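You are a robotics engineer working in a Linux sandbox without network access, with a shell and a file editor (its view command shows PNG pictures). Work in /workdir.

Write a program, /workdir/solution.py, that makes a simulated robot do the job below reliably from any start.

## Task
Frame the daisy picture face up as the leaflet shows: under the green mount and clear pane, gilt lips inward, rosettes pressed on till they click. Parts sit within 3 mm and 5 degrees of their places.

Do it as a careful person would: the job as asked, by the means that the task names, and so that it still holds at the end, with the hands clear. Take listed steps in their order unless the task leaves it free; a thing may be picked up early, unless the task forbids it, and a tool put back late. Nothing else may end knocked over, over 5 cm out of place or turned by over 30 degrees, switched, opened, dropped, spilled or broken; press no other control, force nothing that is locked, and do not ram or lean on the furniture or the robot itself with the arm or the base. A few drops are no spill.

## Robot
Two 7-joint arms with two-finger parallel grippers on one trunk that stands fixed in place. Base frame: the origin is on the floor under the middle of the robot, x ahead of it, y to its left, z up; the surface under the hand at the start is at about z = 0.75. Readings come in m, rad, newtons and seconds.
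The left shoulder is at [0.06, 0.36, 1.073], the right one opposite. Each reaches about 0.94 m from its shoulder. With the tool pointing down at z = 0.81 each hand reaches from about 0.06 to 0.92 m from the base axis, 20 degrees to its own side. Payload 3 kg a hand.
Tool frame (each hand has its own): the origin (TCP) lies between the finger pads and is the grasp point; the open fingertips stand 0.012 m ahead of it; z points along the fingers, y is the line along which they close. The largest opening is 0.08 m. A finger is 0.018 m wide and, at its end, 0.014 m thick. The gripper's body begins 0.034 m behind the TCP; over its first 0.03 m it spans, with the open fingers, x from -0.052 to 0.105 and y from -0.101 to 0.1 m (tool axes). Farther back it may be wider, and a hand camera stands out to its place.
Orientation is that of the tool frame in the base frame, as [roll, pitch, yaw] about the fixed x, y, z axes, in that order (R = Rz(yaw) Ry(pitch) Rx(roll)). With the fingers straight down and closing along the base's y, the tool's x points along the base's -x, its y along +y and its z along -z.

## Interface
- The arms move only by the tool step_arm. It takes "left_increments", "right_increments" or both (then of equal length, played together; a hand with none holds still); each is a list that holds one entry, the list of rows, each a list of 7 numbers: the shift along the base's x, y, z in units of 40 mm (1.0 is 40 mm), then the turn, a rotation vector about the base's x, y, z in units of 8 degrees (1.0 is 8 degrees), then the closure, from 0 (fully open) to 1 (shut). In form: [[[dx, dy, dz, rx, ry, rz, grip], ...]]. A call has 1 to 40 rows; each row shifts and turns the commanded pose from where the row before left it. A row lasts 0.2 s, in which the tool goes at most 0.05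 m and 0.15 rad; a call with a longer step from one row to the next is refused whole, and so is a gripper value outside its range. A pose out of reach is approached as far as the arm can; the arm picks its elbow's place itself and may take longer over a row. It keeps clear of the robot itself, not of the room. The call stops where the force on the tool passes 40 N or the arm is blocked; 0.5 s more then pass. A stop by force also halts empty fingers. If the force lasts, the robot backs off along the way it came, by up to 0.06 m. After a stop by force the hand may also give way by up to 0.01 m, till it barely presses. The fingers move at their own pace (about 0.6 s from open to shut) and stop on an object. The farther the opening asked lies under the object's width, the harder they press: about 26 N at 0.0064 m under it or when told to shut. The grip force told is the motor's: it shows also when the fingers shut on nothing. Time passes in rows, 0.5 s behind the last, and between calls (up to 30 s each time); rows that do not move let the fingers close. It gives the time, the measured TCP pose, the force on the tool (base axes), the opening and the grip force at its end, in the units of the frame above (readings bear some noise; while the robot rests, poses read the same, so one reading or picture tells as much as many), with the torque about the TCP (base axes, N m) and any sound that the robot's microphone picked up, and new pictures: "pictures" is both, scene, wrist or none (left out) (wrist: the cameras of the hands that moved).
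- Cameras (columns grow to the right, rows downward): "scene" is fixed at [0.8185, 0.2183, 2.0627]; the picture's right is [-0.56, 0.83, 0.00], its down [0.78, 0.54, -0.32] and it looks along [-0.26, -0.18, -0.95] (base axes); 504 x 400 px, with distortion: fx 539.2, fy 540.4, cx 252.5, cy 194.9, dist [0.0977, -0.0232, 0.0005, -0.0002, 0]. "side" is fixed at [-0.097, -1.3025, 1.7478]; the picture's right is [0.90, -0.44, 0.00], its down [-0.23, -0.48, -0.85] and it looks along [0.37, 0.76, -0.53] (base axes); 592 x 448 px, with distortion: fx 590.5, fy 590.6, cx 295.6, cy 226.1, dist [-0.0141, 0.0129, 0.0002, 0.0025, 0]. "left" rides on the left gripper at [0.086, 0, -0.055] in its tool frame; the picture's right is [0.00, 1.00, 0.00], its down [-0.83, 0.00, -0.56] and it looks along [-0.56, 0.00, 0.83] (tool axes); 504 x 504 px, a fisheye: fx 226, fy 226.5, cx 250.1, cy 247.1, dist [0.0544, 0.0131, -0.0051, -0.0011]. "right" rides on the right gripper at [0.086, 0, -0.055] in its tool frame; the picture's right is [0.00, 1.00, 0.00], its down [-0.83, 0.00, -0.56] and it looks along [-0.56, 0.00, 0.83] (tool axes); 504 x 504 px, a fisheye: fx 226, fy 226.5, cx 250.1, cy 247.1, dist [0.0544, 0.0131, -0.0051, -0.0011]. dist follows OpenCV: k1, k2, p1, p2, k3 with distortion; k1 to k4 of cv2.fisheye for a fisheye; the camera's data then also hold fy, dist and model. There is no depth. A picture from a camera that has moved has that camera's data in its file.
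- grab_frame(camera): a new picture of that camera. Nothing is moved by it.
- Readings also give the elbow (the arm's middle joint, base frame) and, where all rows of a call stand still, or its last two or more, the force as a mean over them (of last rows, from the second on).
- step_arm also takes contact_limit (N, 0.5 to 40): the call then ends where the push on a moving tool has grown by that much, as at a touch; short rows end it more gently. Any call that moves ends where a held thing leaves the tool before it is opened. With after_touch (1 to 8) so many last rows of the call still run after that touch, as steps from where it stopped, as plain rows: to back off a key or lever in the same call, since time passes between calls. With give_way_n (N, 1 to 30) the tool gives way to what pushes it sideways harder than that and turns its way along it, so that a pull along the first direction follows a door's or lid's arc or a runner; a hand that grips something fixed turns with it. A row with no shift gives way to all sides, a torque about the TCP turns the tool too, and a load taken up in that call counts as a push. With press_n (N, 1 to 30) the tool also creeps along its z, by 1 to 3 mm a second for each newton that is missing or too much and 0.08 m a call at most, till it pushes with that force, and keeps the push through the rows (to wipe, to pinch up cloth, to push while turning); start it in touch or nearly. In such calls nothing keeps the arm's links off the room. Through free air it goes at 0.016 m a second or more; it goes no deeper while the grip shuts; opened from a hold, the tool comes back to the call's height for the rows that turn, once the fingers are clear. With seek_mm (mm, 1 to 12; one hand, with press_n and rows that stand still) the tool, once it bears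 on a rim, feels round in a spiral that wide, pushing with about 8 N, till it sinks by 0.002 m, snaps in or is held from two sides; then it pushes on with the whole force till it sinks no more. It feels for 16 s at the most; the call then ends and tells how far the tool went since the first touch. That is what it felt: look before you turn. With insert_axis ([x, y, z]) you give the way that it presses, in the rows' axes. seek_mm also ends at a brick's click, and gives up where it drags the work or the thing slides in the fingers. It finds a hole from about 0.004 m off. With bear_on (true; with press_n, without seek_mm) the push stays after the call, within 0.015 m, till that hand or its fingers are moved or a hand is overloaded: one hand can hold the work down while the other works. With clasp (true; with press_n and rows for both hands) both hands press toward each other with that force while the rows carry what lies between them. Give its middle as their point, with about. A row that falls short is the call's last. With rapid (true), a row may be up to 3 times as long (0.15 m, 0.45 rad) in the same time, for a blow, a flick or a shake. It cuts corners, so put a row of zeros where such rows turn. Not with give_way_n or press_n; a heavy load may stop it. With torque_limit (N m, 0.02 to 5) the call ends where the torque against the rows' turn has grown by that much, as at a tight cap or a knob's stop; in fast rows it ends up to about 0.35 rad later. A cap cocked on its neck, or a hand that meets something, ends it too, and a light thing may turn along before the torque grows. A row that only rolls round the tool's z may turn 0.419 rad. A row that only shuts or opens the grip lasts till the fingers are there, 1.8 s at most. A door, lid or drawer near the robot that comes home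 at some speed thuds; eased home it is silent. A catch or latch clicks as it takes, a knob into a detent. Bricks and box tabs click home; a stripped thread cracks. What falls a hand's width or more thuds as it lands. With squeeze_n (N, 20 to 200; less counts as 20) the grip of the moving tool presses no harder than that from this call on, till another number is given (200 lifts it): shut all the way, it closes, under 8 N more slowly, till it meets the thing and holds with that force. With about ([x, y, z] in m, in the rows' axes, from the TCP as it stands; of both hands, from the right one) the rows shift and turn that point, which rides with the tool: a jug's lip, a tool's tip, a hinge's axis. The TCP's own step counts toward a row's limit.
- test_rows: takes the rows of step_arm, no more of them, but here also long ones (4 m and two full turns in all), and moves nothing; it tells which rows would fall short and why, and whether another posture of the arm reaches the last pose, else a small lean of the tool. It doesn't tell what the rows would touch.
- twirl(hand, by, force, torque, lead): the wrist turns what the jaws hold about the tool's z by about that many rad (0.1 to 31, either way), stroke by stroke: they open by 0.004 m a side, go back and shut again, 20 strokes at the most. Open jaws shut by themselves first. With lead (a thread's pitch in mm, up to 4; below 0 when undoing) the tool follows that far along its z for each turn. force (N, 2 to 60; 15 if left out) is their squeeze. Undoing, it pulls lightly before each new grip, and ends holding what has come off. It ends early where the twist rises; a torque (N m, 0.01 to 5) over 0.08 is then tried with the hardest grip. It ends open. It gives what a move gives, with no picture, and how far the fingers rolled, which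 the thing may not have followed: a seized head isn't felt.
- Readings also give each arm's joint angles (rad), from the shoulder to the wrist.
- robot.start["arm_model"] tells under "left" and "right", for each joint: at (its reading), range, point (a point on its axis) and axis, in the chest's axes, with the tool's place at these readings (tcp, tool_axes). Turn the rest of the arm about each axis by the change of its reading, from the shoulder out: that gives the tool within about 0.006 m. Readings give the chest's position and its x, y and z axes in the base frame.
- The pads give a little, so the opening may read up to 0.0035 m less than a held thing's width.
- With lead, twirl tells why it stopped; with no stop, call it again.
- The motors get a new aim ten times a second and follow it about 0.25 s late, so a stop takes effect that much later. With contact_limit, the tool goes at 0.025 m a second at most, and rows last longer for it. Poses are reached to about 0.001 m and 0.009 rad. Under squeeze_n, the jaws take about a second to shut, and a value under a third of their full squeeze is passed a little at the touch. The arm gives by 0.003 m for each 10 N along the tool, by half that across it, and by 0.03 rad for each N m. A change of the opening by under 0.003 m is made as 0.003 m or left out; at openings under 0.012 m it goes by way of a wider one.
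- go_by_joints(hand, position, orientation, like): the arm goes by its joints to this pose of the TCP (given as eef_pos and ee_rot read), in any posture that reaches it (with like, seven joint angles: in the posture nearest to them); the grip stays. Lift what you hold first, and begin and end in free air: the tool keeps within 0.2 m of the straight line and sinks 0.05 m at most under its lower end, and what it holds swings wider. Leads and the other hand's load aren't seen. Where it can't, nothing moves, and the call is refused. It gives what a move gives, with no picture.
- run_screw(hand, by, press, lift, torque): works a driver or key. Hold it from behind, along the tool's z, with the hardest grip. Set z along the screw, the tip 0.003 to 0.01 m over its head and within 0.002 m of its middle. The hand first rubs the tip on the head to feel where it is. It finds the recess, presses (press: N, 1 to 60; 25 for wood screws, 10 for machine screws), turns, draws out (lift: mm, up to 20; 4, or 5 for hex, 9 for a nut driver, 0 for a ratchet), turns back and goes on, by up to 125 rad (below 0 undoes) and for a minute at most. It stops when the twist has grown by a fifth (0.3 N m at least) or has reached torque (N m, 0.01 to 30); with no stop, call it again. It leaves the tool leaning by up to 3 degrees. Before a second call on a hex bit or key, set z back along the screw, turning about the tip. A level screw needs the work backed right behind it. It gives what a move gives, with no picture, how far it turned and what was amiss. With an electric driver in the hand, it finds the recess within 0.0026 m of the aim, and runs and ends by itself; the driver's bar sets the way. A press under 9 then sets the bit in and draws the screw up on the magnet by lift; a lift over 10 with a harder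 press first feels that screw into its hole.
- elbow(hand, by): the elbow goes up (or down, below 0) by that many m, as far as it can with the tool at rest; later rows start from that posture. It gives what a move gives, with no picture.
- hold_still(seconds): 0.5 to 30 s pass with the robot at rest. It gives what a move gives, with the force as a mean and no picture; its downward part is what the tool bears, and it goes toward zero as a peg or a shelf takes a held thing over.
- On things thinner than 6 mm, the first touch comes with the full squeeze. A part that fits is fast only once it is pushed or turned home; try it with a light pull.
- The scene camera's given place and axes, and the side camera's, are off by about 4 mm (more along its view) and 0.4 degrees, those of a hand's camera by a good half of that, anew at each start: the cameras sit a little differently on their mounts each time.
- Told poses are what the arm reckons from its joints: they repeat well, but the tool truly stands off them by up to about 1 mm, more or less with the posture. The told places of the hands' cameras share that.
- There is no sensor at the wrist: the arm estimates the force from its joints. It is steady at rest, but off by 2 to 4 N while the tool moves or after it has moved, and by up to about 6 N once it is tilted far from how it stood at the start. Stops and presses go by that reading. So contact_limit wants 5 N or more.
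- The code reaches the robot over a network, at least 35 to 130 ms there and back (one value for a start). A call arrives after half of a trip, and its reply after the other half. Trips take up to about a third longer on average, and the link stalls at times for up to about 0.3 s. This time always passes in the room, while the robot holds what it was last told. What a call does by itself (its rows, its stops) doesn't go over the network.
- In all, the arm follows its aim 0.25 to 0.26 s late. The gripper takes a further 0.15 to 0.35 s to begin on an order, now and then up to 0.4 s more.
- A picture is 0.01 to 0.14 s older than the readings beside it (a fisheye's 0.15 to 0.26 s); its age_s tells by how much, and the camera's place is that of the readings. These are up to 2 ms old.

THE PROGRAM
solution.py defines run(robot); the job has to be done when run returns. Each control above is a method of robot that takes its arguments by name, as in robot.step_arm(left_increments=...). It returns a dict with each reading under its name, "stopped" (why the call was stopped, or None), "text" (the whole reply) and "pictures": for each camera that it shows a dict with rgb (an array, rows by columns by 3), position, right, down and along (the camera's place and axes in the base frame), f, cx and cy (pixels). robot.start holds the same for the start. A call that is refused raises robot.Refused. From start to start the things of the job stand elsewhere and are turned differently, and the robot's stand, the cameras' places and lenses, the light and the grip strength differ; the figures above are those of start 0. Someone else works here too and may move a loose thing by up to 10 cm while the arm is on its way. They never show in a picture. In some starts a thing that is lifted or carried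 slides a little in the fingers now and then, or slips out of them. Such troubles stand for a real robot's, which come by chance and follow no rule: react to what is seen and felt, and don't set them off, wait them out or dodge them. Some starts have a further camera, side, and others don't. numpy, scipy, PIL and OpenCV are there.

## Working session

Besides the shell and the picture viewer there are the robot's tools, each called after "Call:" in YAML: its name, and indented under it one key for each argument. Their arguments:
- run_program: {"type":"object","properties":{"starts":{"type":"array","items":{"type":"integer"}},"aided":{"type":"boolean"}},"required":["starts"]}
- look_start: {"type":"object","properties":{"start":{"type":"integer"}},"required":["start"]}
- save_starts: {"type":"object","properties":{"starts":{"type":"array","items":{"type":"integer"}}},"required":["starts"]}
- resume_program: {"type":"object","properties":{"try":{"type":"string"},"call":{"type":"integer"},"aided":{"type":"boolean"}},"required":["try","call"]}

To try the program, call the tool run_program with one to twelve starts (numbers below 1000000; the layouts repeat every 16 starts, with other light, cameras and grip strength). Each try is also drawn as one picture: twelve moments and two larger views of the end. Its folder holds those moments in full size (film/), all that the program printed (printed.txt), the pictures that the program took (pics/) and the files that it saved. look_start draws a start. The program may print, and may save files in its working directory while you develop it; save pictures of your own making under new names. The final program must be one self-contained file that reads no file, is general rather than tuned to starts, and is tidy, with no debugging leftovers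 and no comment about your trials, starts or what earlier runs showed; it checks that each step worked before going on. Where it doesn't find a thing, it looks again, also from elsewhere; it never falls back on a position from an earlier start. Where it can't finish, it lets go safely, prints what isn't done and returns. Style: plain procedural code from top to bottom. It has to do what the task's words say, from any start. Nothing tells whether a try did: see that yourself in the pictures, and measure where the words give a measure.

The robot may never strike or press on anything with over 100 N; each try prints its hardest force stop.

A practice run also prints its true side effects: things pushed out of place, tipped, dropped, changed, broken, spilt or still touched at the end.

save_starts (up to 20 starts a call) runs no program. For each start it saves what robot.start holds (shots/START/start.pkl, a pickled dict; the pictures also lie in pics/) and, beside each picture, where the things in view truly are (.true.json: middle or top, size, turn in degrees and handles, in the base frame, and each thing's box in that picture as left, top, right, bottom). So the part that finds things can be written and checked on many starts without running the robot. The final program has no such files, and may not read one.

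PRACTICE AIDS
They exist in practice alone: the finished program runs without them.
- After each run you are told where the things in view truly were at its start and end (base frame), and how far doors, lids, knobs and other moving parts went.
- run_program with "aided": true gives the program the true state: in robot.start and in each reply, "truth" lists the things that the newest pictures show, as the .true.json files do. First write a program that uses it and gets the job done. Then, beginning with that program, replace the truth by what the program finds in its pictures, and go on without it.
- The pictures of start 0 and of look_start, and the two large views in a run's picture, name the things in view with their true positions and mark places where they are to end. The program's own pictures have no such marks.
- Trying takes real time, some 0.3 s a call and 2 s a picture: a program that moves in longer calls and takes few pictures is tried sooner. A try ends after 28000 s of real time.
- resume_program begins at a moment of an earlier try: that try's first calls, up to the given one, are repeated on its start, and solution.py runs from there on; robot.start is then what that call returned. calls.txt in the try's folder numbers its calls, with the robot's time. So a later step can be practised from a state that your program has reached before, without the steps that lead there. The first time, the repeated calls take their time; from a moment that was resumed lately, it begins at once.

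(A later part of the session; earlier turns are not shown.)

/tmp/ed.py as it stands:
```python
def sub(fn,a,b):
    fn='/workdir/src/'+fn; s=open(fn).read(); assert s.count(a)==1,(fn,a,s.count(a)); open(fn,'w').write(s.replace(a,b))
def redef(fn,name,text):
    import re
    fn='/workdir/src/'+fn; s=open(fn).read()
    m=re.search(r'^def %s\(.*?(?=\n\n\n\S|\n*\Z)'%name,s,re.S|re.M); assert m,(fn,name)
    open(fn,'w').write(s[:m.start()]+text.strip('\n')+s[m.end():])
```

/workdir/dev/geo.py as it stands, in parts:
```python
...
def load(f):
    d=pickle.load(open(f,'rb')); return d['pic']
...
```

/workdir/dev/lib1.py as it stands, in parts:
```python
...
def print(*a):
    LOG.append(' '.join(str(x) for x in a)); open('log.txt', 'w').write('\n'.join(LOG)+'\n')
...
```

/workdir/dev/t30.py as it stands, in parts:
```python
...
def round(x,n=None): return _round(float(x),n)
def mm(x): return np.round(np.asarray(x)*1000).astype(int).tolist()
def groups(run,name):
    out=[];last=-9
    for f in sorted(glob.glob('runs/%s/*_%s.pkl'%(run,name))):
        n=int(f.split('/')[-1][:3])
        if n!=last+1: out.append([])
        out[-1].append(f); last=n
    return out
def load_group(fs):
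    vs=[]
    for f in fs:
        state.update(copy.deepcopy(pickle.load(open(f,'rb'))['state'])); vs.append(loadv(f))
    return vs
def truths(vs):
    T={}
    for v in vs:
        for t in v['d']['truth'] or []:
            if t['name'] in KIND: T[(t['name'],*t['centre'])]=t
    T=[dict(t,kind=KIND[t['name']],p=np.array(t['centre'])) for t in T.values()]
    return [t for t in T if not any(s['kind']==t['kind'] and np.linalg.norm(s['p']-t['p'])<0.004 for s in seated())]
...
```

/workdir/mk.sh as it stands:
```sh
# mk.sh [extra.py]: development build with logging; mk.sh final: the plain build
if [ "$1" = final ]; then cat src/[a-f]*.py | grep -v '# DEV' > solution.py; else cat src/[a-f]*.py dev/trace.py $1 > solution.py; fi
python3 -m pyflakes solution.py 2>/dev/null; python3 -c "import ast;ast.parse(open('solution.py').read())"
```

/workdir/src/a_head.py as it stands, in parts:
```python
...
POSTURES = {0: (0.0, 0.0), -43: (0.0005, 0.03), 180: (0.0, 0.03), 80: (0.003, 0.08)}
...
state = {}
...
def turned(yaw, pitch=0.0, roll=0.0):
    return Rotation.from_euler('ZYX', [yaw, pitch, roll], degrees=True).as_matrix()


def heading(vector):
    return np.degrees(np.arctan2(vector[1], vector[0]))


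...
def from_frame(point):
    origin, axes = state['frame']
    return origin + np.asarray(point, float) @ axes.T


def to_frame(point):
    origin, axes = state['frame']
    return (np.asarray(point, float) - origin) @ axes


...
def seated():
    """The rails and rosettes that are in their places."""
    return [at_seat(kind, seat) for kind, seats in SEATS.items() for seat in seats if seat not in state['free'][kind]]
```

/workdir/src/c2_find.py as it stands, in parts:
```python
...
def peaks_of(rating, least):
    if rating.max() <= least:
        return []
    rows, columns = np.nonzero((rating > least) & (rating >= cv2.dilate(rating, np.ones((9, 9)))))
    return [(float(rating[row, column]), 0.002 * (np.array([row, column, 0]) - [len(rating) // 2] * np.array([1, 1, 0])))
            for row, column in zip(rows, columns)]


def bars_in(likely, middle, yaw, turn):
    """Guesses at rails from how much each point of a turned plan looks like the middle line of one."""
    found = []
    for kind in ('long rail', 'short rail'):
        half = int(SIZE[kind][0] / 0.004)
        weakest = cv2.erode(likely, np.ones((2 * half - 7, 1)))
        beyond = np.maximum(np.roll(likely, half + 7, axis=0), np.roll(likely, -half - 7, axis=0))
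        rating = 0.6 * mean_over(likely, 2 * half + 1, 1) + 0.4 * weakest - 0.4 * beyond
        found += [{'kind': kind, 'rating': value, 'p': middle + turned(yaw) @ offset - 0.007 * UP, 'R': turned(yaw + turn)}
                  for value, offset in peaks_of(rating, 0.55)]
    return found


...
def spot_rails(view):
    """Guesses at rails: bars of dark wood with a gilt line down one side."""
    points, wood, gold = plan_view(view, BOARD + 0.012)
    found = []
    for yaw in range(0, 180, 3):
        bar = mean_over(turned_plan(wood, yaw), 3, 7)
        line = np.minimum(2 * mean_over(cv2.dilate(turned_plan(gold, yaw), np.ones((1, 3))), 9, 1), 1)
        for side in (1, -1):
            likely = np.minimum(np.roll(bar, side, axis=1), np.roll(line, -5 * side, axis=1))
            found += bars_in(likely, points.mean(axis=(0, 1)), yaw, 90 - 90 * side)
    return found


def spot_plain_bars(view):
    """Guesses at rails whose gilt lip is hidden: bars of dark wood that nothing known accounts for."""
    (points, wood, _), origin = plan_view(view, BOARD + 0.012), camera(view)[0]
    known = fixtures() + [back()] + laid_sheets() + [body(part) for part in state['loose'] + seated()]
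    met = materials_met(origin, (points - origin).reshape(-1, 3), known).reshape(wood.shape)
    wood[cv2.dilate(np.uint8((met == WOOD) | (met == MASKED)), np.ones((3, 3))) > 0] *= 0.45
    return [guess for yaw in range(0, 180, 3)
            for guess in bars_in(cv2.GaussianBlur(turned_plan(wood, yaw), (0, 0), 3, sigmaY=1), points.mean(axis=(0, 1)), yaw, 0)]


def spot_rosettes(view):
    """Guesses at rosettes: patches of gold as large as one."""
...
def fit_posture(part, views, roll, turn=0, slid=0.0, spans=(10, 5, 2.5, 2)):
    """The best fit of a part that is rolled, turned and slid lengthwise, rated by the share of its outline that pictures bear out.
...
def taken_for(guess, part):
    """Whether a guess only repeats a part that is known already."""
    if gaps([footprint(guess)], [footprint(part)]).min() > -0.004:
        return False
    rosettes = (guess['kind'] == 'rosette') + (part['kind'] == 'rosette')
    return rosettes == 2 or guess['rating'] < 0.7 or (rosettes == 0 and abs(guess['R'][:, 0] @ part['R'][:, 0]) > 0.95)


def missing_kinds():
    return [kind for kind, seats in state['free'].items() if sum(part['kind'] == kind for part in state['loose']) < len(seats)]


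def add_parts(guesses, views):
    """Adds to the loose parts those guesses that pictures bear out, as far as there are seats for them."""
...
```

```bash
cd /workdir && ls runs/054_start0/*.pkl | sed -n 28,60p | xargs -n1 basename | tr '\n' ' '; echo; ls runs/054_start1/*.pkl | sed -n 28,52p | xargs -n1 basename | tr '\n' ' '; echo; cat dev/t30.py; cat src/c1_vision.py
```

```text
027_survey.pkl 028_survey.pkl 029_survey.pkl 030_survey.pkl 031_look_at_part.pkl 032_look_at_part.pkl 033_look_at_held.pkl 034_look_at_part.pkl 035_look_at_part.pkl 036_check_frame.pkl 037_check_frame.pkl 038_survey.pkl 039_survey.pkl 040_survey.pkl 041_survey.pkl 042_survey.pkl 043_survey.pkl 044_survey.pkl 045_survey.pkl 046_survey.pkl 047_survey.pkl 048_survey.pkl 049_look_at_part.pkl 050_look_at_part.pkl 051_check_frame.pkl 052_check_frame.pkl 053_survey.pkl 054_survey.pkl 055_survey.pkl 056_survey.pkl 057_survey.pkl 058_survey.pkl 059_survey.pkl 
027_survey.pkl 028_survey.pkl 029_survey.pkl 030_survey.pkl 031_look_at_part.pkl 032_look_at_part.pkl 033_look_at_held.pkl 034_look_at_part.pkl 035_look_at_part.pkl 036_check_frame.pkl 037_check_frame.pkl 038_survey.pkl 039_survey.pkl 040_survey.pkl 041_survey.pkl 042_survey.pkl 043_survey.pkl 044_survey.pkl 045_survey.pkl 046_survey.pkl 047_survey.pkl 048_survey.pkl 049_check_frame.pkl 050_check_frame.pkl 051_survey.pkl 
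# t30.py RUN...: surveys against truth (only those with something odd unless -a)
exec(open('dev/vt.py').read())
import copy
def note(*a): pass
_round=round
def round(x,n=None): return _round(float(x),n)
def mm(x): return np.round(np.asarray(x)*1000).astype(int).tolist()
def groups(run,name):
    out=[];last=-9
    for f in sorted(glob.glob('runs/%s/*_%s.pkl'%(run,name))):
        n=int(f.split('/')[-1][:3])
        if n!=last+1: out.append([])
        out[-1].append(f); last=n
    return out
def load_group(fs):
    vs=[]
    for f in fs:
        state.update(copy.deepcopy(pickle.load(open(f,'rb'))['state'])); vs.append(loadv(f))
    return vs
def truths(vs):
    T={}
    for v in vs:
        for t in v['d']['truth'] or []:
            if t['name'] in KIND: T[(t['name'],*t['centre'])]=t
    T=[dict(t,kind=KIND[t['name']],p=np.array(t['centre'])) for t in T.values()]
    return [t for t in T if not any(s['kind']==t['kind'] and np.linalg.norm(s['p']-t['p'])<0.004 for s in seated())]
_fp=fit_part
def fit_part(part,*a):
    state['debug3']=None; r=_fp(part,*a); return dict(r,dbg=state['debug3'])
def report(T,parts):
    bad=[]; used=[]
    for t in T:
        c=[p for p in parts if p['kind']==t['kind'] and np.linalg.norm(p['p']-t['p'])<0.012]
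        s='%s %s yaw %d tilt %d'%(t['kind'],mm(to_frame(t['p'])),t['yaw'],t['tilt'])
        if not c: bad.append('MISSED '+s); continue
        p=c[0]; used.append(id(p))
        dy=0 if t['kind']=='rosette' else wrapped(heading(p['R'][:,0])-t['yaw']+180)
        dl=lean(p)-t['tilt']
        if t['kind']=='rosette' and t['tilt']>90: dl=min(abs(dl),abs(lean(p)-180+t['tilt']))
        if abs(dy)>4 or abs(dl)>10 or np.linalg.norm(p['p']-t['p'])>0.0045: bad.append('WRONG %s: off %s dyaw %.0f lean %.0f sh %.2f'%(s,mm(p['p']-t['p']),dy,lean(p),p['share'])+str(p.get('dbg')))
        elif t['tilt']>(20 if 'rail' in s else 60) or p['share']<0.7: bad.append('ok %s sh %.2f'%(s,p['share'])+str(p.get('dbg')))
    bad+=['FALSE %s %s yaw %.0f lean %.0f sh %.2f'%(p['kind'],mm(to_frame(p['p'])),heading(p['R'][:,0]),lean(p),p['share']) for p in parts if id(p) not in used]
    return bad
if __name__=='__main__' and 't30' in sys.argv[0]:
  for run in sys.argv[1:]:
    seen=set()
    run,*only=run.split(':')
    for fs in groups(run,'survey'):
        if only and str(int(fs[0].split('/')[-1][:3])) not in only: continue
        vs=load_group(fs[:5]); T=truths(vs)
        if abs(np.linalg.det(state['frame'][1])-1)>2e-3: break
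        key=tuple(sorted((*np.round(t['p'],2),t['tilt']//10) for t in T))
        if key in seen: continue
        seen.add(key); t0=time.time()
        pick_out_parts(vs)
        if report(T,state['loose']): print(run,fs[0].split('/')[-1][:3],len(fs),'%.0fs'%(time.time()-t0),*['\n     '+b for b in report(T,state['loose'])],flush=True)
# ---------------------------------------------------------------- shapes
# A shape is a list of convex solids, each of one material. A body is a shape at a pose.

NOTHING, WOOD, GOLD, SHEETING, MASKED = range(5)


def prism(outline, low, high, material):
    """An upright solid over a counter-clockwise outline: its bounding planes and points along its edges."""
    outline = np.array(outline, float)
    sides = np.roll(outline, -1, axis=0) - outline
    normals = np.column_stack([sides[:, 1], -sides[:, 0], np.zeros(len(sides))]) / np.linalg.norm(sides, axis=1, keepdims=True)
    edges = [(np.append(corner, z), np.append(side, 0)) for corner, side in zip(outline, sides) for z in (low, high)]
    edges += [(np.append(corner, low), (high - low) * UP) for corner in outline]
    points, tangents = [], []
    for start, span in edges:
        count = int(np.ceil(np.linalg.norm(span) / 0.003))
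        points += [start + span * (i + 0.5) / count for i in range(count)]
        tangents += [span / np.linalg.norm(span)] * count
    return {'normals': np.vstack([normals, UP, -UP]), 'offsets': np.append((normals[:, :2] * outline).sum(1), [high, -low]),
            'outline': outline, 'top': high, 'points': np.array(points), 'tangents': np.array(tangents), 'material': material}


def box(middle, half, low, high, material):
    return prism(np.array(middle) + np.array([(1, 1), (-1, 1), (-1, -1), (1, -1)]) * half, low, high, material)


def drum(middle, radius, low, high, material):
    return prism([middle + radius * turned(angle)[:2, 0] for angle in range(0, 360, 15)], low, high, material)


def rail_shape(length):
    """A rail about its middle, with x along it and the gilt lip toward y."""
    strips = ((-0.0095, 0.004, -0.007, 0.0, WOOD), (-0.0109, 0.0074, 0.0, 0.0068, WOOD), (0.0074, 0.0108, 0.0005, 0.006, GOLD))
    return [box((0, (near + far) / 2), (length / 2, (far - near) / 2), *rest) for near, far, *rest in strips]


CORNERS = [np.array([x, y]) for x in (1, -1) for y in (1, -1)]
SHAPE = {
    'long rail': rail_shape(SIZE['long rail'][0]),
    'short rail': rail_shape(SIZE['short rail'][0]),
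    'rosette': [drum((0, 0), 0.0142, -0.0053, 0.0033, GOLD)],
    'sheet': [box((0, 0), SHEET[:2] / 2, -0.001, 0.001, SHEETING)],
    'mount': [box(side * (SHEET[:2] - BAND) / 2, np.where(side, BAND, SHEET[:2]) / 2, -0.001, 0.001, SHEETING)
              for side in np.array([(1, 0), (-1, 0), (0, 1), (0, -1)])],
    'back': [box((0, 0), (0.08, 0.1), BOARD, 0, WOOD)]
    + [box(corner * (0.069, 0.089), (0.0106, 0.0106), 0, BLOCK, WOOD) for corner in CORNERS]
    + [box(corner * (0.07, 0.09), (0.003, 0.003), BLOCK, PEG, MASKED) for corner in CORNERS],
    'cleats': [box((x, 0), (0.006, 0.052), BOARD, 0.001, MASKED) for x in (0.0845, -0.0845)]
    + [box((0, y), (0.042, 0.006), BOARD, 0.001, MASKED) for y in (0.1045, -0.1045)],
    'pins': [box(corner * place, (0.002, 0.002), 0, PIN, NOTHING) for corner in CORNERS for place in ((0.072, 0.045), (0.03, 0.092))],
    'notched blocks': [box(corner * place, half, 0, BLOCK, NOTHING) for corner in CORNERS
                       for place, half in (((0.0723, 0.089), (0.0073, 0.0106)), ((0.069, 0.0923), (0.0106, 0.0073)))],
    'rack': [box((x, 0.25), (0.01, 0.067), BOARD, RACK, MASKED) for x in (0.025, -0.045)],
    'leaflet': [prism([(0.145, BOARD), (0.35, BOARD), (0.28, 0.265)], -0.213, 0.213, MASKED)],
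    'board': [box(BOARD_MIDDLE, BOARD_HALF, TABLE, BOARD, NOTHING)],
    'hand': [box((-0.008, 0), (0.044, 0.101), -0.1, -0.034, MASKED), box((0.055, 0), (0.05, 0.045), -0.1, -0.034, MASKED),
             box((0, 0), (0.06, 0.06), -0.24, -0.1, MASKED)],
    'jaw': [box((0, thick / 2), (0.01, thick / 2), -0.034, end, MASKED) for thick, end in ((0.015, TIP), (0.021, -0.004), (0.028, -0.013))],
    'gripper': [box((-0.012, 0), (0.04, 0.105), -0.15, -0.033, MASKED)],
    'finger': [box((0, 0.008), (0.011, 0.009), -0.012, 0.014, MASKED), box((0, 0.018), (0.013, 0.019), -0.04, -0.002, MASKED)],
}


def body(part):
    return SHAPE[part['kind']], part['p'], part['R']


def fixtures():
    origin, axes = state['frame']
    return [(SHAPE['cleats'] + SHAPE['rack'], origin, axes), (SHAPE['leaflet'], origin, axes @ turned(0, 0, 90))]


def back():
    return SHAPE['back'], *state['frame']


def board():
    return SHAPE['board'], *state['frame']


def sheet_shape(layer):
    return SHAPE.get(SHEETS[layer][0], SHAPE['sheet'])


def next_sheet(middle, axes):
    return sheet_shape(state['laid']), middle, axes


def laid_sheets():
    return [(SHAPE['sheet'], from_frame([0, 0, (layer + 0.5) * SHEET[2]]), state['frame'][1]) for layer in range(state['laid'])]


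def racked_sheet(slot):
    return SHAPE['sheet'], from_frame([-0.01, slot, SHEET[1] / 2 - 0.001]), state['frame'][1] @ turned(0, 0, 90)


def waiting_sheets():
    """The sheets whose turn comes after the present one's."""
    return [racked_sheet(slot) for _, slot in SHEETS[state['laid'] + 1:]]


def fingers_at(shape, position, axes, opening):
    return [(shape, position + side * opening / 2 * axes[:, 1], axes * (side, side, 1)) for side in (1, -1)]


def edge_points(bodies):
    return np.vstack([position + solid['points'] @ axes.T for shape, position, axes in bodies for solid in shape])


def reaches_into(points, bodies, margin):
    for shape, position, axes in bodies:
        local = (points - position) @ axes
        if any((local @ solid['normals'].T < solid['offsets'] + margin).all(axis=1).any() for solid in shape):
            return True
    return False


def clear_of(own, others, margin):
    """Whether some bodies keep a margin from some others and from the table."""
    points = edge_points(own)
    return not (points[:, 2].min() < level(TABLE) + margin or reaches_into(points, others, margin)
                or reaches_into(edge_points(others), own, margin))


def materials_met(origin, rays, bodies):
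    """The material that each ray from a point meets first."""
    nearest, met = np.full(len(rays), np.inf), np.full(len(rays), NOTHING)
    for shape, position, axes in bodies:
        start, directions = (origin - position) @ axes, rays @ axes
        for solid in shape:
            facing = directions @ solid['normals'].T + 1e-15
            crossing = (solid['offsets'] - solid['normals'] @ start) / facing
            enter = np.where(facing < 0, crossing, -np.inf).max(axis=1)
            hit = (0 < enter) & (enter < np.where(facing > 0, crossing, np.inf).min(axis=1)) & (enter < nearest)
            nearest[hit], met[hit] = enter[hit], solid['material']
    return met


# ---------------------------------------------------------------- pictures

def gripper_of(hand):
    return [(SHAPE['gripper'], *tool(hand))] + fingers_at(SHAPE['finger'], *tool(hand), width_held(hand))


def make_view(hand, picture):
    return {'hand': hand, 'picture': picture, 'gripper': gripper_of(hand),
            'rgb': cv2.GaussianBlur(picture['rgb'].astype(np.float32), (0, 0), 0.7) + 4}


def camera(view, correction=None):
    """A view's camera pose, with the shift and the turn found for that camera's mount."""
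    picture = view['picture']
    correction = state['mount'][view['hand']] if correction is None else correction
    axes = np.column_stack([picture['right'], picture['down'], picture['along']])
    return picture['position'] + axes @ correction[:3], axes @ Rotation.from_rotvec(correction[3:]).as_matrix()


def pixels(view, points):
    """Where points show in the fisheye picture, and whether they show at all."""
    picture = view['picture']
    position, axes = camera(view)
    local = (points - position) @ axes
    radius = np.hypot(local[..., 0], local[..., 1]) + 1e-12
    angle = np.arctan2(radius, local[..., 2])
    scale = angle * np.polyval([*picture['dist'][::-1], 1], angle ** 2) / radius
    u, v = picture['f'] * local[..., 0] * scale + picture['cx'], picture['fy'] * local[..., 1] * scale + picture['cy']
    rows, columns = view['rgb'].shape[:2]
    return u, v, (angle < 1.06) & (u > 1) & (u < columns - 2) & (v > 1) & (v < rows - 2)


def colours_at(view, points):
    """The colours at a two-way array of points, and where there are any."""
    u, v, shown = pixels(view, points)
    return cv2.remap(view['rgb'], u.astype(np.float32), v.astype(np.float32), cv2.INTER_LINEAR, borderMode=cv2.BORDER_REPLICATE), shown


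def unmasked(view, points, bodies):
    origin = camera(view)[0]
    return (materials_met(origin, (points - origin).reshape(-1, 3), view['gripper'] + bodies) != MASKED).reshape(points.shape[:-1])


def grid(middle, axes, half, pitch):
    """Points over a rectangle; x counts down the rows and y along the columns."""
    x, y = (pitch * np.arange(-round(reach / pitch), round(reach / pitch) + 1) for reach in half)
    return middle + x[:, None, None] * axes[:, 0] + y[None, :, None] * axes[:, 1]


def balance(view):
    """Scales a view's colours so that the bare board reads one in each of them."""
    points = grid(from_frame([*BOARD_MIDDLE, BOARD]), state['frame'][1], BOARD_HALF - 0.01, 0.01)
    colours, shown = colours_at(view, points)
    outside = (np.abs(to_frame(points)[..., :2]) > (0.1, 0.12)).any(axis=-1)
    bare = colours[shown & outside & unmasked(view, points, fixtures())]
    if len(bare) > 60:
        state['board_colour'][view['hand']] = np.median(bare, axis=0)
    view['rgb'] = view['rgb'] / state['board_colour'][view['hand']]
    return view


def likeness(colours):
    """How much colours look like dark wood and like gold, each from 0 to 1."""
    red, blue = np.log(colours[..., 0] / colours[..., 1]), np.log(colours[..., 2] / colours[..., 1])
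    return {WOOD: np.clip((red + 0.62 * blue - 0.02) / 0.06, 0, 1),
            GOLD: np.clip((-blue - 0.1) / 0.2, 0, 1) * np.clip((red + 0.06) / 0.06, 0, 1)}


# ---------------------------------------------------------------- fitting shapes to pictures

PIXEL = 1 / 226
CONTRAST = np.array([(0, 0, 0), (2.0, -3.5, 0.5), (0.5, 1.5, -2.0), (0, 0, 0)], np.float32)


def trace_edges(view, targets, others, span):
    """Seeks the targets' outlines within some pixels of where they should be.

    Gives the outline points that should show, which of them were found, and for each the plane through
    the camera, in the camera's axes, in which the edge was seen.
    """
    origin, axes = camera(view)
    points = edge_points(targets)
    tangents = np.vstack([solid['tangents'] @ turn.T for shape, _, turn in targets for solid in shape])
    own = np.concatenate([[solid['material']] * len(solid['points']) for shape, _, _ in targets for solid in shape])
    rays = (points - origin) / np.linalg.norm(points - origin, axis=1, keepdims=True)
    outward = np.cross(tangents, rays)
    usable = (own != MASKED) & (np.linalg.norm(outward, axis=1) > 0.2) & pixels(view, points)[2]
    points, tangents, own, rays, outward = (each[usable] for each in (points, tangents, own, rays, outward))
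    outward *= PIXEL / np.linalg.norm(outward, axis=1, keepdims=True)
    bodies = view['gripper'] + targets + others
    met = np.array([materials_met(origin, rays + step * outward, bodies) for step in (-2, -1, -0.05, 0.05, 1, 2)])
    flip = met[3] == own
    met[:, flip], outward[flip] = met[::-1, flip], -outward[flip]
    deep, within, inside, outside, _, beyond = met
    usable = (within == own) & (inside == own) & (outside != own) & (beyond == outside) & (met != MASKED).all(axis=0)
    usable &= (own != WOOD) | ((outside != GOLD) & (deep == WOOD))
    points, tangents, own, rays, outward = (each[usable] for each in (points, tangents, own, rays, outward))
    if len(points) == 0:
        return points, np.zeros(0, bool), points
    steps = np.arange(-span - 1.5, span + 1.6, 0.5)
    colours, shown = colours_at(view, origin + rays[:, None] + steps[:, None] * outward[:, None])
    change, steps = colours[:, :-4] - colours[:, 4:], steps[2:-2]
    fall = np.where(own[:, None] == SHEETING, 2.5 * np.linalg.norm(change / (colours[:, :-4] + colours[:, 4:]), axis=2),
                    np.einsum('nsc,nc->ns', change, CONTRAST[own]))
    peaks = (fall[:, 1:-1] >= fall[:, :-2]) & (fall[:, 1:-1] > fall[:, 2:])
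    rating = np.where(peaks, fall[:, 1:-1], 0) * np.exp(-0.5 * (steps[1:-1] / span) ** 2)
    rows, best = np.arange(len(points)), rating.argmax(axis=1) + 1
    before, at, after = (fall[rows, best + k] for k in (-1, 0, 1))
    offset = steps[best] + 0.25 * (after - before) / np.maximum(2 * at - before - after, 1e-6)
    found = (rating.max(axis=1) > 0) & (at > 0.1) & shown[rows, best + 2]
    planes = np.cross(tangents, rays + offset[:, None] * outward)
    planes *= (np.sign((planes * outward).sum(axis=1)) / np.linalg.norm(planes, axis=1))[:, None]
    return points, found, planes @ axes


def fit(views, targets, others, doubt, spans, mount_doubt=None):
    """Moves the targets as one till their outlines lie on the edges in the pictures.

    The doubt tells how far the first target may be off, along and about its own axes. With a doubt
    about the mount, the camera is corrected too. Gives that target's pose and the share of the outline seen.
    """
    hand, (_, pivot, start_axes) = views[0]['hand'], targets[0]
    scale = np.array([*doubt[:3], *np.radians(doubt[3:]), 0.5])
    if mount_doubt:
        scale = np.array([*scale, *[mount_doubt[0]] * 3, *[np.radians(mount_doubt[1])] * 3])
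    guess = np.zeros(len(scale))

    def motion(values):
        shift, spin = (values[:6] * scale[:6]).reshape(2, 3) @ start_axes.T
        return pivot + shift, Rotation.from_rotvec(spin).as_matrix()

    def misfit(values, edges):
        position, turn = motion(values)
        errors = []
        for view, points, planes in edges:
            origin, axes = camera(view, values[7:] * scale[7:] if mount_doubt else None)
            rays = (position + points @ turn.T - origin) @ axes
            errors.append((planes * rays).sum(axis=1) / np.linalg.norm(rays, axis=1) / PIXEL + values[6] * scale[6])
        return np.concatenate(errors)

    def cost(values, edges, slack):
        errors = misfit(values, edges)
        return np.append(np.sign(errors) * slack * np.sqrt(np.log1p((errors / slack) ** 2)), values)

    for span in spans:
        position, turn = motion(guess)
        moved = [(shape, position + turn @ (place - pivot), turn @ axes) for shape, place, axes in targets]
        traced = [(view, *trace_edges(view, moved, others, span)) for view in views]
        edges = [(view, (points[found] - position) @ turn, planes[found]) for view, points, found, planes in traced]
        guess = least_squares(cost, guess, args=(edges, span / 4), method='lm', xtol=1e-4).x
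        if mount_doubt:
            state['mount'][hand] = guess[7:] * scale[7:]
    position, turn = motion(guess)
    expected = sum(len(points) for _, points, _, _ in traced)
    state['debug'] = (traced, misfit(guess, edges), guess[6] * scale[6])  # DEV
    return (position, turn @ start_axes), (np.abs(misfit(guess, edges)) < 1.0).sum() / max(expected, 30)
```

```bash
cd /workdir && python3 - <<'E'
import pickle,glob,cv2,numpy as np
ims=[]
for r,ns in (('054_start0',(40,49,50)),('054_start1',(39,40,44))):
    row=[]
    for n in ns:
        d=pickle.load(open(glob.glob('runs/%s/%03d_*.pkl'%(r,n))[0],'rb')); im=d['pic']['rgb'][:,:,::-1].copy(); im=(255*(im/255.)**0.75).astype(np.uint8); cv2.putText(im,'%s %d'%(r,n),(2,14),0,0.5,(0,255,255)); row.append(im)
    ims.append(np.hstack(row))
cv2.imwrite('/tmp/a.png',np.vstack(ims))
E
```

```text
(no output)
```

View /tmp/a.png

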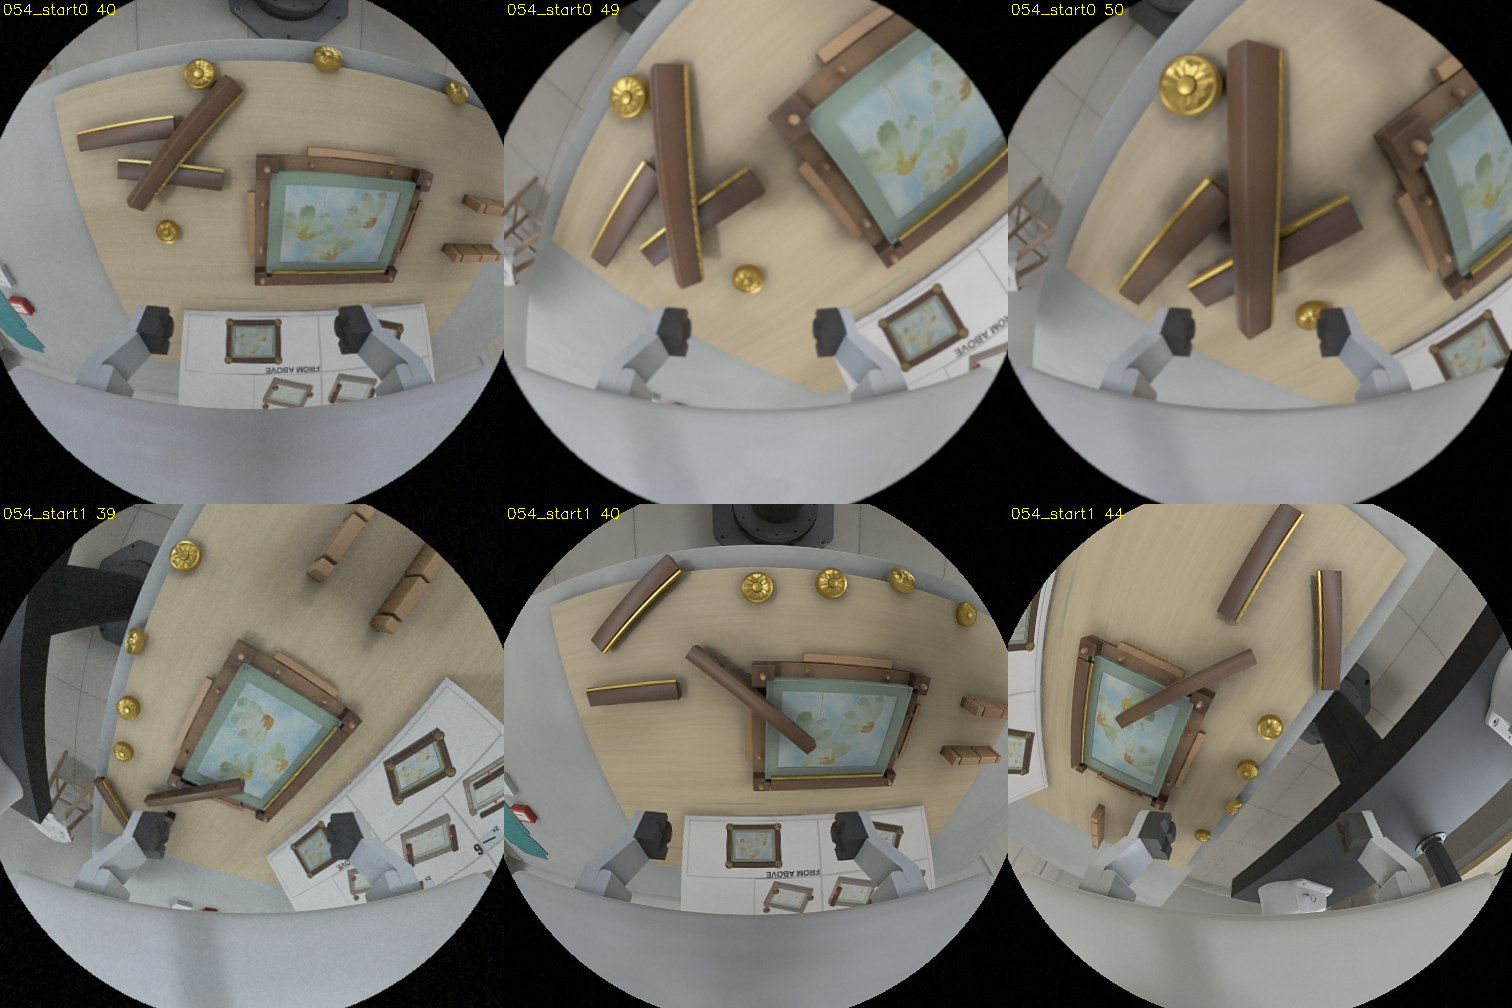

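```bash
cd /workdir && cat dev/vt.py; sh mk.sh; (timeout 550 python3 dev/t30.py 054_start0:38 054_start1:38 054_start2 054_start6 054_start7 > /tmp/o1 2>&1 &  timeout 550 python3 dev/t30.py 054_start8 054_start9 054_start10 > /tmp/o2 2>&1; wait); cat /tmp/o1 /tmp/o2 | cut -c1-170
```

```text
import pickle,glob,sys,time
for f in ('a_head','b_motion','c1_vision','c2_find','c3_look','d_plan','e_sheets','f_job'):
    try: exec(open(f'/workdir/src/{f}.py').read())
    except FileNotFoundError: pass
np.set_printoptions(suppress=True,linewidth=200)
KIND={'long frame rail':'long rail','short frame rail':'short rail','corner rosette':'rosette'}
def reset():
    state.update(mount={h:np.zeros(6) for h in HANDS},loose=[]); state.update(board_colour={},frames={},laid=0,free={k:list(v) for k,v in SEATS.items()})
def loadv(fn,bal=True):
    d=pickle.load(open(fn,'rb')); state['reading']=d['reading']; v=make_view(d['hand'],d['pic']); v['d']=d; v['fn']=fn
    return balance(v) if bal else v
def trueB(v):
    t=[t for t in v['d']['truth'] if t['name']=='frame back']
    return np.array([*t[0]['centre'][:2],0.768]) if t else None
def draw(v,traced=None,k=2):
    im=cv2.resize(np.ascontiguousarray(v['picture']['rgb'][:,:,::-1]),None,fx=k,fy=k,interpolation=cv2.INTER_CUBIC)
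    for w,pts,found,pl in traced or state['debug'][0]:
        if w is not v or not len(pts): continue
        u,vv,_=pixels(v,pts)
        for a,b,f in zip(u,vv,found): cv2.circle(im,(int((a+.5)*k*4-2),int((b+.5)*k*4-2)),5,(0,255,0) if f else (0,0,255),-1,cv2.LINE_AA,2)
    return im
def calibrate(run,hand):
    fs=[f for f in sorted(glob.glob(run+'/*_calib.pkl')) if pickle.load(open(f,'rb'))['hand']==hand]
    B=trueB(loadv(fs[0],False)); state['frame']=(B+[0.003,-0.003,0],np.eye(3))
    vs=[loadv(f) for f in fs]
    state['frame'],sup=fit(vs,[(SHAPE['back'],*state['frame'])],fixtures(),(0.01,0.01,1e-5,0.01,0.01,3),(14,7,3,2),(0.004,0.5))
    return vs,B,sup
054_start0 038 11 44s 
     ok long rail [-94, -171, 12] yaw 136 tilt 38 sh 0.63[0.63, 0.3, 0.6, 0.39, 0.52, 0.38, 0.26, 0.1, 0.46, 0.63] 
     MISSED short rail [-66, -188, 2] yaw -100 tilt 9
054_start1 038 11 61s 
     MISSED long rail [-45, -97, 15] yaw 51 tilt 90
054_start2 026 5 77s 
     ok long rail [46, -69, 13] yaw -92 tilt 180 sh 0.63[0.23, 0.36, 0.34, 0.52, 0.63, 0.14, -0.73, -0.78, 0.22, 0.22]
054_start2 040 5 45s 
     WRONG long rail [-20, -65, 19] yaw 176 tilt 176: off [2, 0, -2] dyaw 180 lean 26 sh 0.79[0.78, 0.18, 0.75, 0.52, 0.12, 0.76, -0.68, -0.87, 0.79, 0.23]
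054_start2 102 5 6s 
     WRONG rosette [-112, 124, 0] yaw -3 tilt 180: off [0, 0, 5] dyaw 0 lean 0 sh 0.50None
054_start2 116 5 6s 
     WRONG rosette [-112, 125, 0] yaw -3 tilt 180: off [1, -1, 5] dyaw 0 lean 0 sh 0.51None
054_start6 095 5 6s 
     WRONG rosette [-67, 146, -1] yaw 64 tilt 180: off [0, 0, 5] dyaw 0 lean 0 sh 0.75None
054_start6 109 5 6s 
     WRONG rosette [53, 92, 22] yaw -76 tilt 13: off [0, 0, 1] dyaw 0 lean 0 sh 0.82None 
     WRONG rosette [-69, 145, -1] yaw 64 tilt 180: off [0, 0, 5] dyaw 0 lean 0 sh 0.73None
054_start6 125 5 6s 
     WRONG rosette [20, 87, 19] yaw -74 tilt 0: off [1, -1, -3] dyaw 0 lean 41 sh 0.78None
054_start8 026 5 58s 
     ok long rail [60, -338, 0] yaw 67 tilt 46 sh 0.51[0.23, 0.48, 0.43, 0.51, 0.44, 0.31, 0.27, 0.23, 0.23, 0.19]
054_start9 096 5 5s 
     WRONG rosette [4, -120, 4] yaw 135 tilt 18: off [0, 2, -3] dyaw 0 lean 0 sh 0.86None
```

```bash
cd /workdir && cat > dev/t37.py <<'E'
# t37.py RUN:PIC: plain-bar guesses against truth
exec(open('dev/t30.py').read().split("if __name__")[0])
for a in sys.argv[1:]:
    run,n=a.split(':')
    fs=[g for g in groups(run,'survey') if int(g[0].split('/')[-1][:3])==int(n)][0]
    vs=load_group(fs[:5]); T=truths(vs); state['loose']=[]
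    add_parts([g for v in vs for g in spot_rosettes(v)+spot_rails(v)],vs)
    miss=[t for t in T if not any(p['kind']==t['kind'] and np.linalg.norm(p['p']-t['p'])<0.012 for p in state['loose'])]
    print(a,missing_kinds(),[(t['kind'],mm(to_frame(t['p'])),t['yaw'],t['tilt']) for t in miss])
    G=sorted((dict(g,v=i) for i,v in enumerate(vs) for g in spot_plain_bars(v) if g['kind'] in missing_kinds()),key=lambda g:-g['rating']); K=[]
    for g in G:
        if not any(taken_for(g,p) for p in K+state['loose']+seated()): K.append(g)
    for g in K[:8]: print('   ',g['kind'],g['v'],'%.2f'%g['rating'],mm(to_frame(g['p'])),round(heading(g['R'][:,0])))
    print('    near truth',[(g['v'],round(g['rating'],2),mm(to_frame(g['p'])),round(heading(g['R'][:,0]))) for g in G if any(np.linalg.norm((g['p']-t['p'])[:2])<0.02 for t in miss)][:3])
E
python3 - <<'E'
exec(open('/tmp/ed.py').read())
sub('c2_find.py',"def bars_in(likely, middle, yaw, turn):","def bars_in(likely, middle, yaw, turn, least):")
sub('c2_find.py',"for value, offset in peaks_of(rating, 0.55)]","for value, offset in peaks_of(rating, least)]")
sub('c2_find.py',"yaw, 90 - 90 * side)","yaw, 90 - 90 * side, 0.55)")
sub('c2_find.py',"(0, 0), 3, sigmaY=1), points.mean(axis=(0, 1)), yaw, 0)]","(0, 0), 3, sigmaY=1), points.mean(axis=(0, 1)), yaw, 0, 0.35)]")
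E
timeout 550 python3 dev/t37.py 054_start1:38 054_start0:38 044_start3:26 054_start2:26
```

```text
054_start1:38 ['long rail'] [('long rail', [-45, -97, 15], 51.0, 90)]
    long rail 1 0.65 [-44, -108, -1] 42
    long rail 4 0.54 [-48, -82, -1] 45
    long rail 1 0.35 [1, 94, -1] 0
    near truth [(1, 0.65, [-44, -108, -1], 42), (1, 0.64, [-44, -108, -1], 45), (1, 0.64, [-42, -110, -1], 39)]
054_start0:38 ['short rail'] [('short rail', [-66, -188, 2], -100.0, 9)]
    short rail 0 0.40 [-77, 50, -1] 84
    short rail 0 0.37 [32, 254, -1] 81
    short rail 0 0.37 [-51, 252, -1] 84
    short rail 1 0.35 [20, 99, -1] 171
    near truth [(3, 0.61, [-64, -189, -1], 81), (3, 0.6, [-64, -189, -1], 78), (3, 0.6, [-63, -190, -1], 84)]
044_start3:26 ['long rail'] [('long rail', [102, 0, 0], -91.0, 180)]
    long rail 2 0.91 [96, -3, -1] 90
    long rail 0 0.39 [-2, 100, -1] 0
    long rail 0 0.36 [39, 248, -1] 93
    long rail 0 0.36 [-46, 248, -1] 90
    near truth [(2, 0.91, [96, -3, -1], 90), (1, 0.9, [98, 1, -1], 90), (2, 0.87, [98, -6, -1], 87)]
054_start2:26 ['long rail'] [('long rail', [46, -69, 13], -92.0, 180)]
    long rail 2 0.70 [51, -71, -1] 87
    long rail 0 0.39 [-3, 98, -1] 0
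    long rail 0 0.36 [-48, 248, -1] 90
    near truth [(2, 0.7, [51, -71, -1], 87), (2, 0.69, [50, -72, -1], 90), (2, 0.67, [49, -69, -1], 84)]
```

```bash
cd /workdir && grep -n "least" src/c2_find.py | head; cat > dev/t38.py <<'E'
exec(open('dev/t30.py').read().split("if __name__")[0])
fs=[g for g in groups('054_start1','survey') if int(g[0].split('/')[-1][:3])==38][0]
vs=load_group(fs[:5]); T=truths(vs); state['loose']=[]
add_parts([g for v in vs for g in spot_rosettes(v)+spot_rails(v)],vs)
t=[t for t in T if t['kind']=='long rail'][0]; print({k:v for k,v in t.items() if k not in('p',)})
def show(n,f): print(n,'%.2f'%f[0],mm(to_frame(f[1])),np.round(Rotation.from_matrix(f[2]).as_euler('ZYX',degrees=True)))
for p,y in ((t['p'],51),(from_frame([-.044,-.108,-.001]),42),(from_frame([-.044,-.108,.014]),42),(from_frame([-.048,-.082,-.001]),45),(from_frame([-.048,-.082,.014]),45)):
    part=dict(kind='long rail',p=p,R=turned(y))
    for roll in (80,-90):
        POSTURES[-90]=(0.004,0.08)
        for turn in (0,180): show((mm(to_frame(p)),roll,turn),fit_posture(part,vs,roll,turn))
E
timeout 550 python3 dev/t38.py
```

```text
38:def peaks_of(rating, least):
39:    if rating.max() <= least:
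41:    rows, columns = np.nonzero((rating > least) & (rating >= cv2.dilate(rating, np.ones((9, 9)))))
46:def bars_in(likely, middle, yaw, turn, least):
55:                  for value, offset in peaks_of(rating, least)]
{'name': 'long frame rail', 'centre': [0.48, -0.077, 0.784], 'size': [0.155, 0.022, 0.014], 'yaw': 51.0, 'tilt': 90, 'foot_top_z': [0.762, 0.805], 'kind': 'long rail'}
([-45, -97, 15], 80, 0) 0.07 [-45, -95, 7] [50.  7. 80.]
([-45, -97, 15], 80, 180) 0.01 [-47, -92, 11] [-128.    4.   77.]
([-45, -97, 15], -90, 0) 0.56 [-46, -97, 16] [ 51.  -8. -90.]
([-45, -97, 15], -90, 180) 0.75 [-46, -97, 16] [-129.    7.  -90.]
([-44, -108, -1], 80, 0) -0.99 [-41, -98, 4] [42. -1. 80.]
([-44, -108, -1], 80, 180) 0.09 [-39, -105, 5] [-137.   -6.   80.]
([-44, -108, -1], -90, 0) 0.51 [-46, -97, 16] [ 51.  -8. -92.]
([-44, -108, -1], -90, 180) -0.71 [-38, -104, 4] [-138.   -2.  -90.]
([-44, -108, 14], 80, 0) 0.09 [-41, -101, 10] [42.  2. 80.]
([-44, -108, 14], 80, 180) 0.08 [-40, -103, 7] [-137.   -8.   80.]
([-44, -108, 14], -90, 0) 0.52 [-46, -97, 16] [ 51.  -7. -92.]
([-44, -108, 14], -90, 180) 0.70 [-46, -97, 16] [-129.    7.  -90.]
([-48, -82, -1], 80, 0) 0.03 [-49, -94, 12] [ 48. -12.  46.]
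([-48, -82, -1], 80, 180) 0.05 [-48, -92, 9] [-135.   -1.   80.]
([-48, -82, -1], -90, 0) 0.34 [-47, -95, 10] [ 49. -13. -94.]
([-48, -82, -1], -90, 180) 0.70 [-46, -97, 16] [-129.    7.  -90.]
([-48, -82, 14], 80, 0) 0.05 [-48, -91, 7] [49. -1. 75.]
([-48, -82, 14], 80, 180) 0.08 [-48, -93, 10] [-134.   -4.   80.]
([-48, -82, 14], -90, 0) 0.52 [-46, -97, 16] [ 51.  -8. -92.]
([-48, -82, 14], -90, 180) 0.69 [-46, -97, 16] [-129.    7.  -91.]
```

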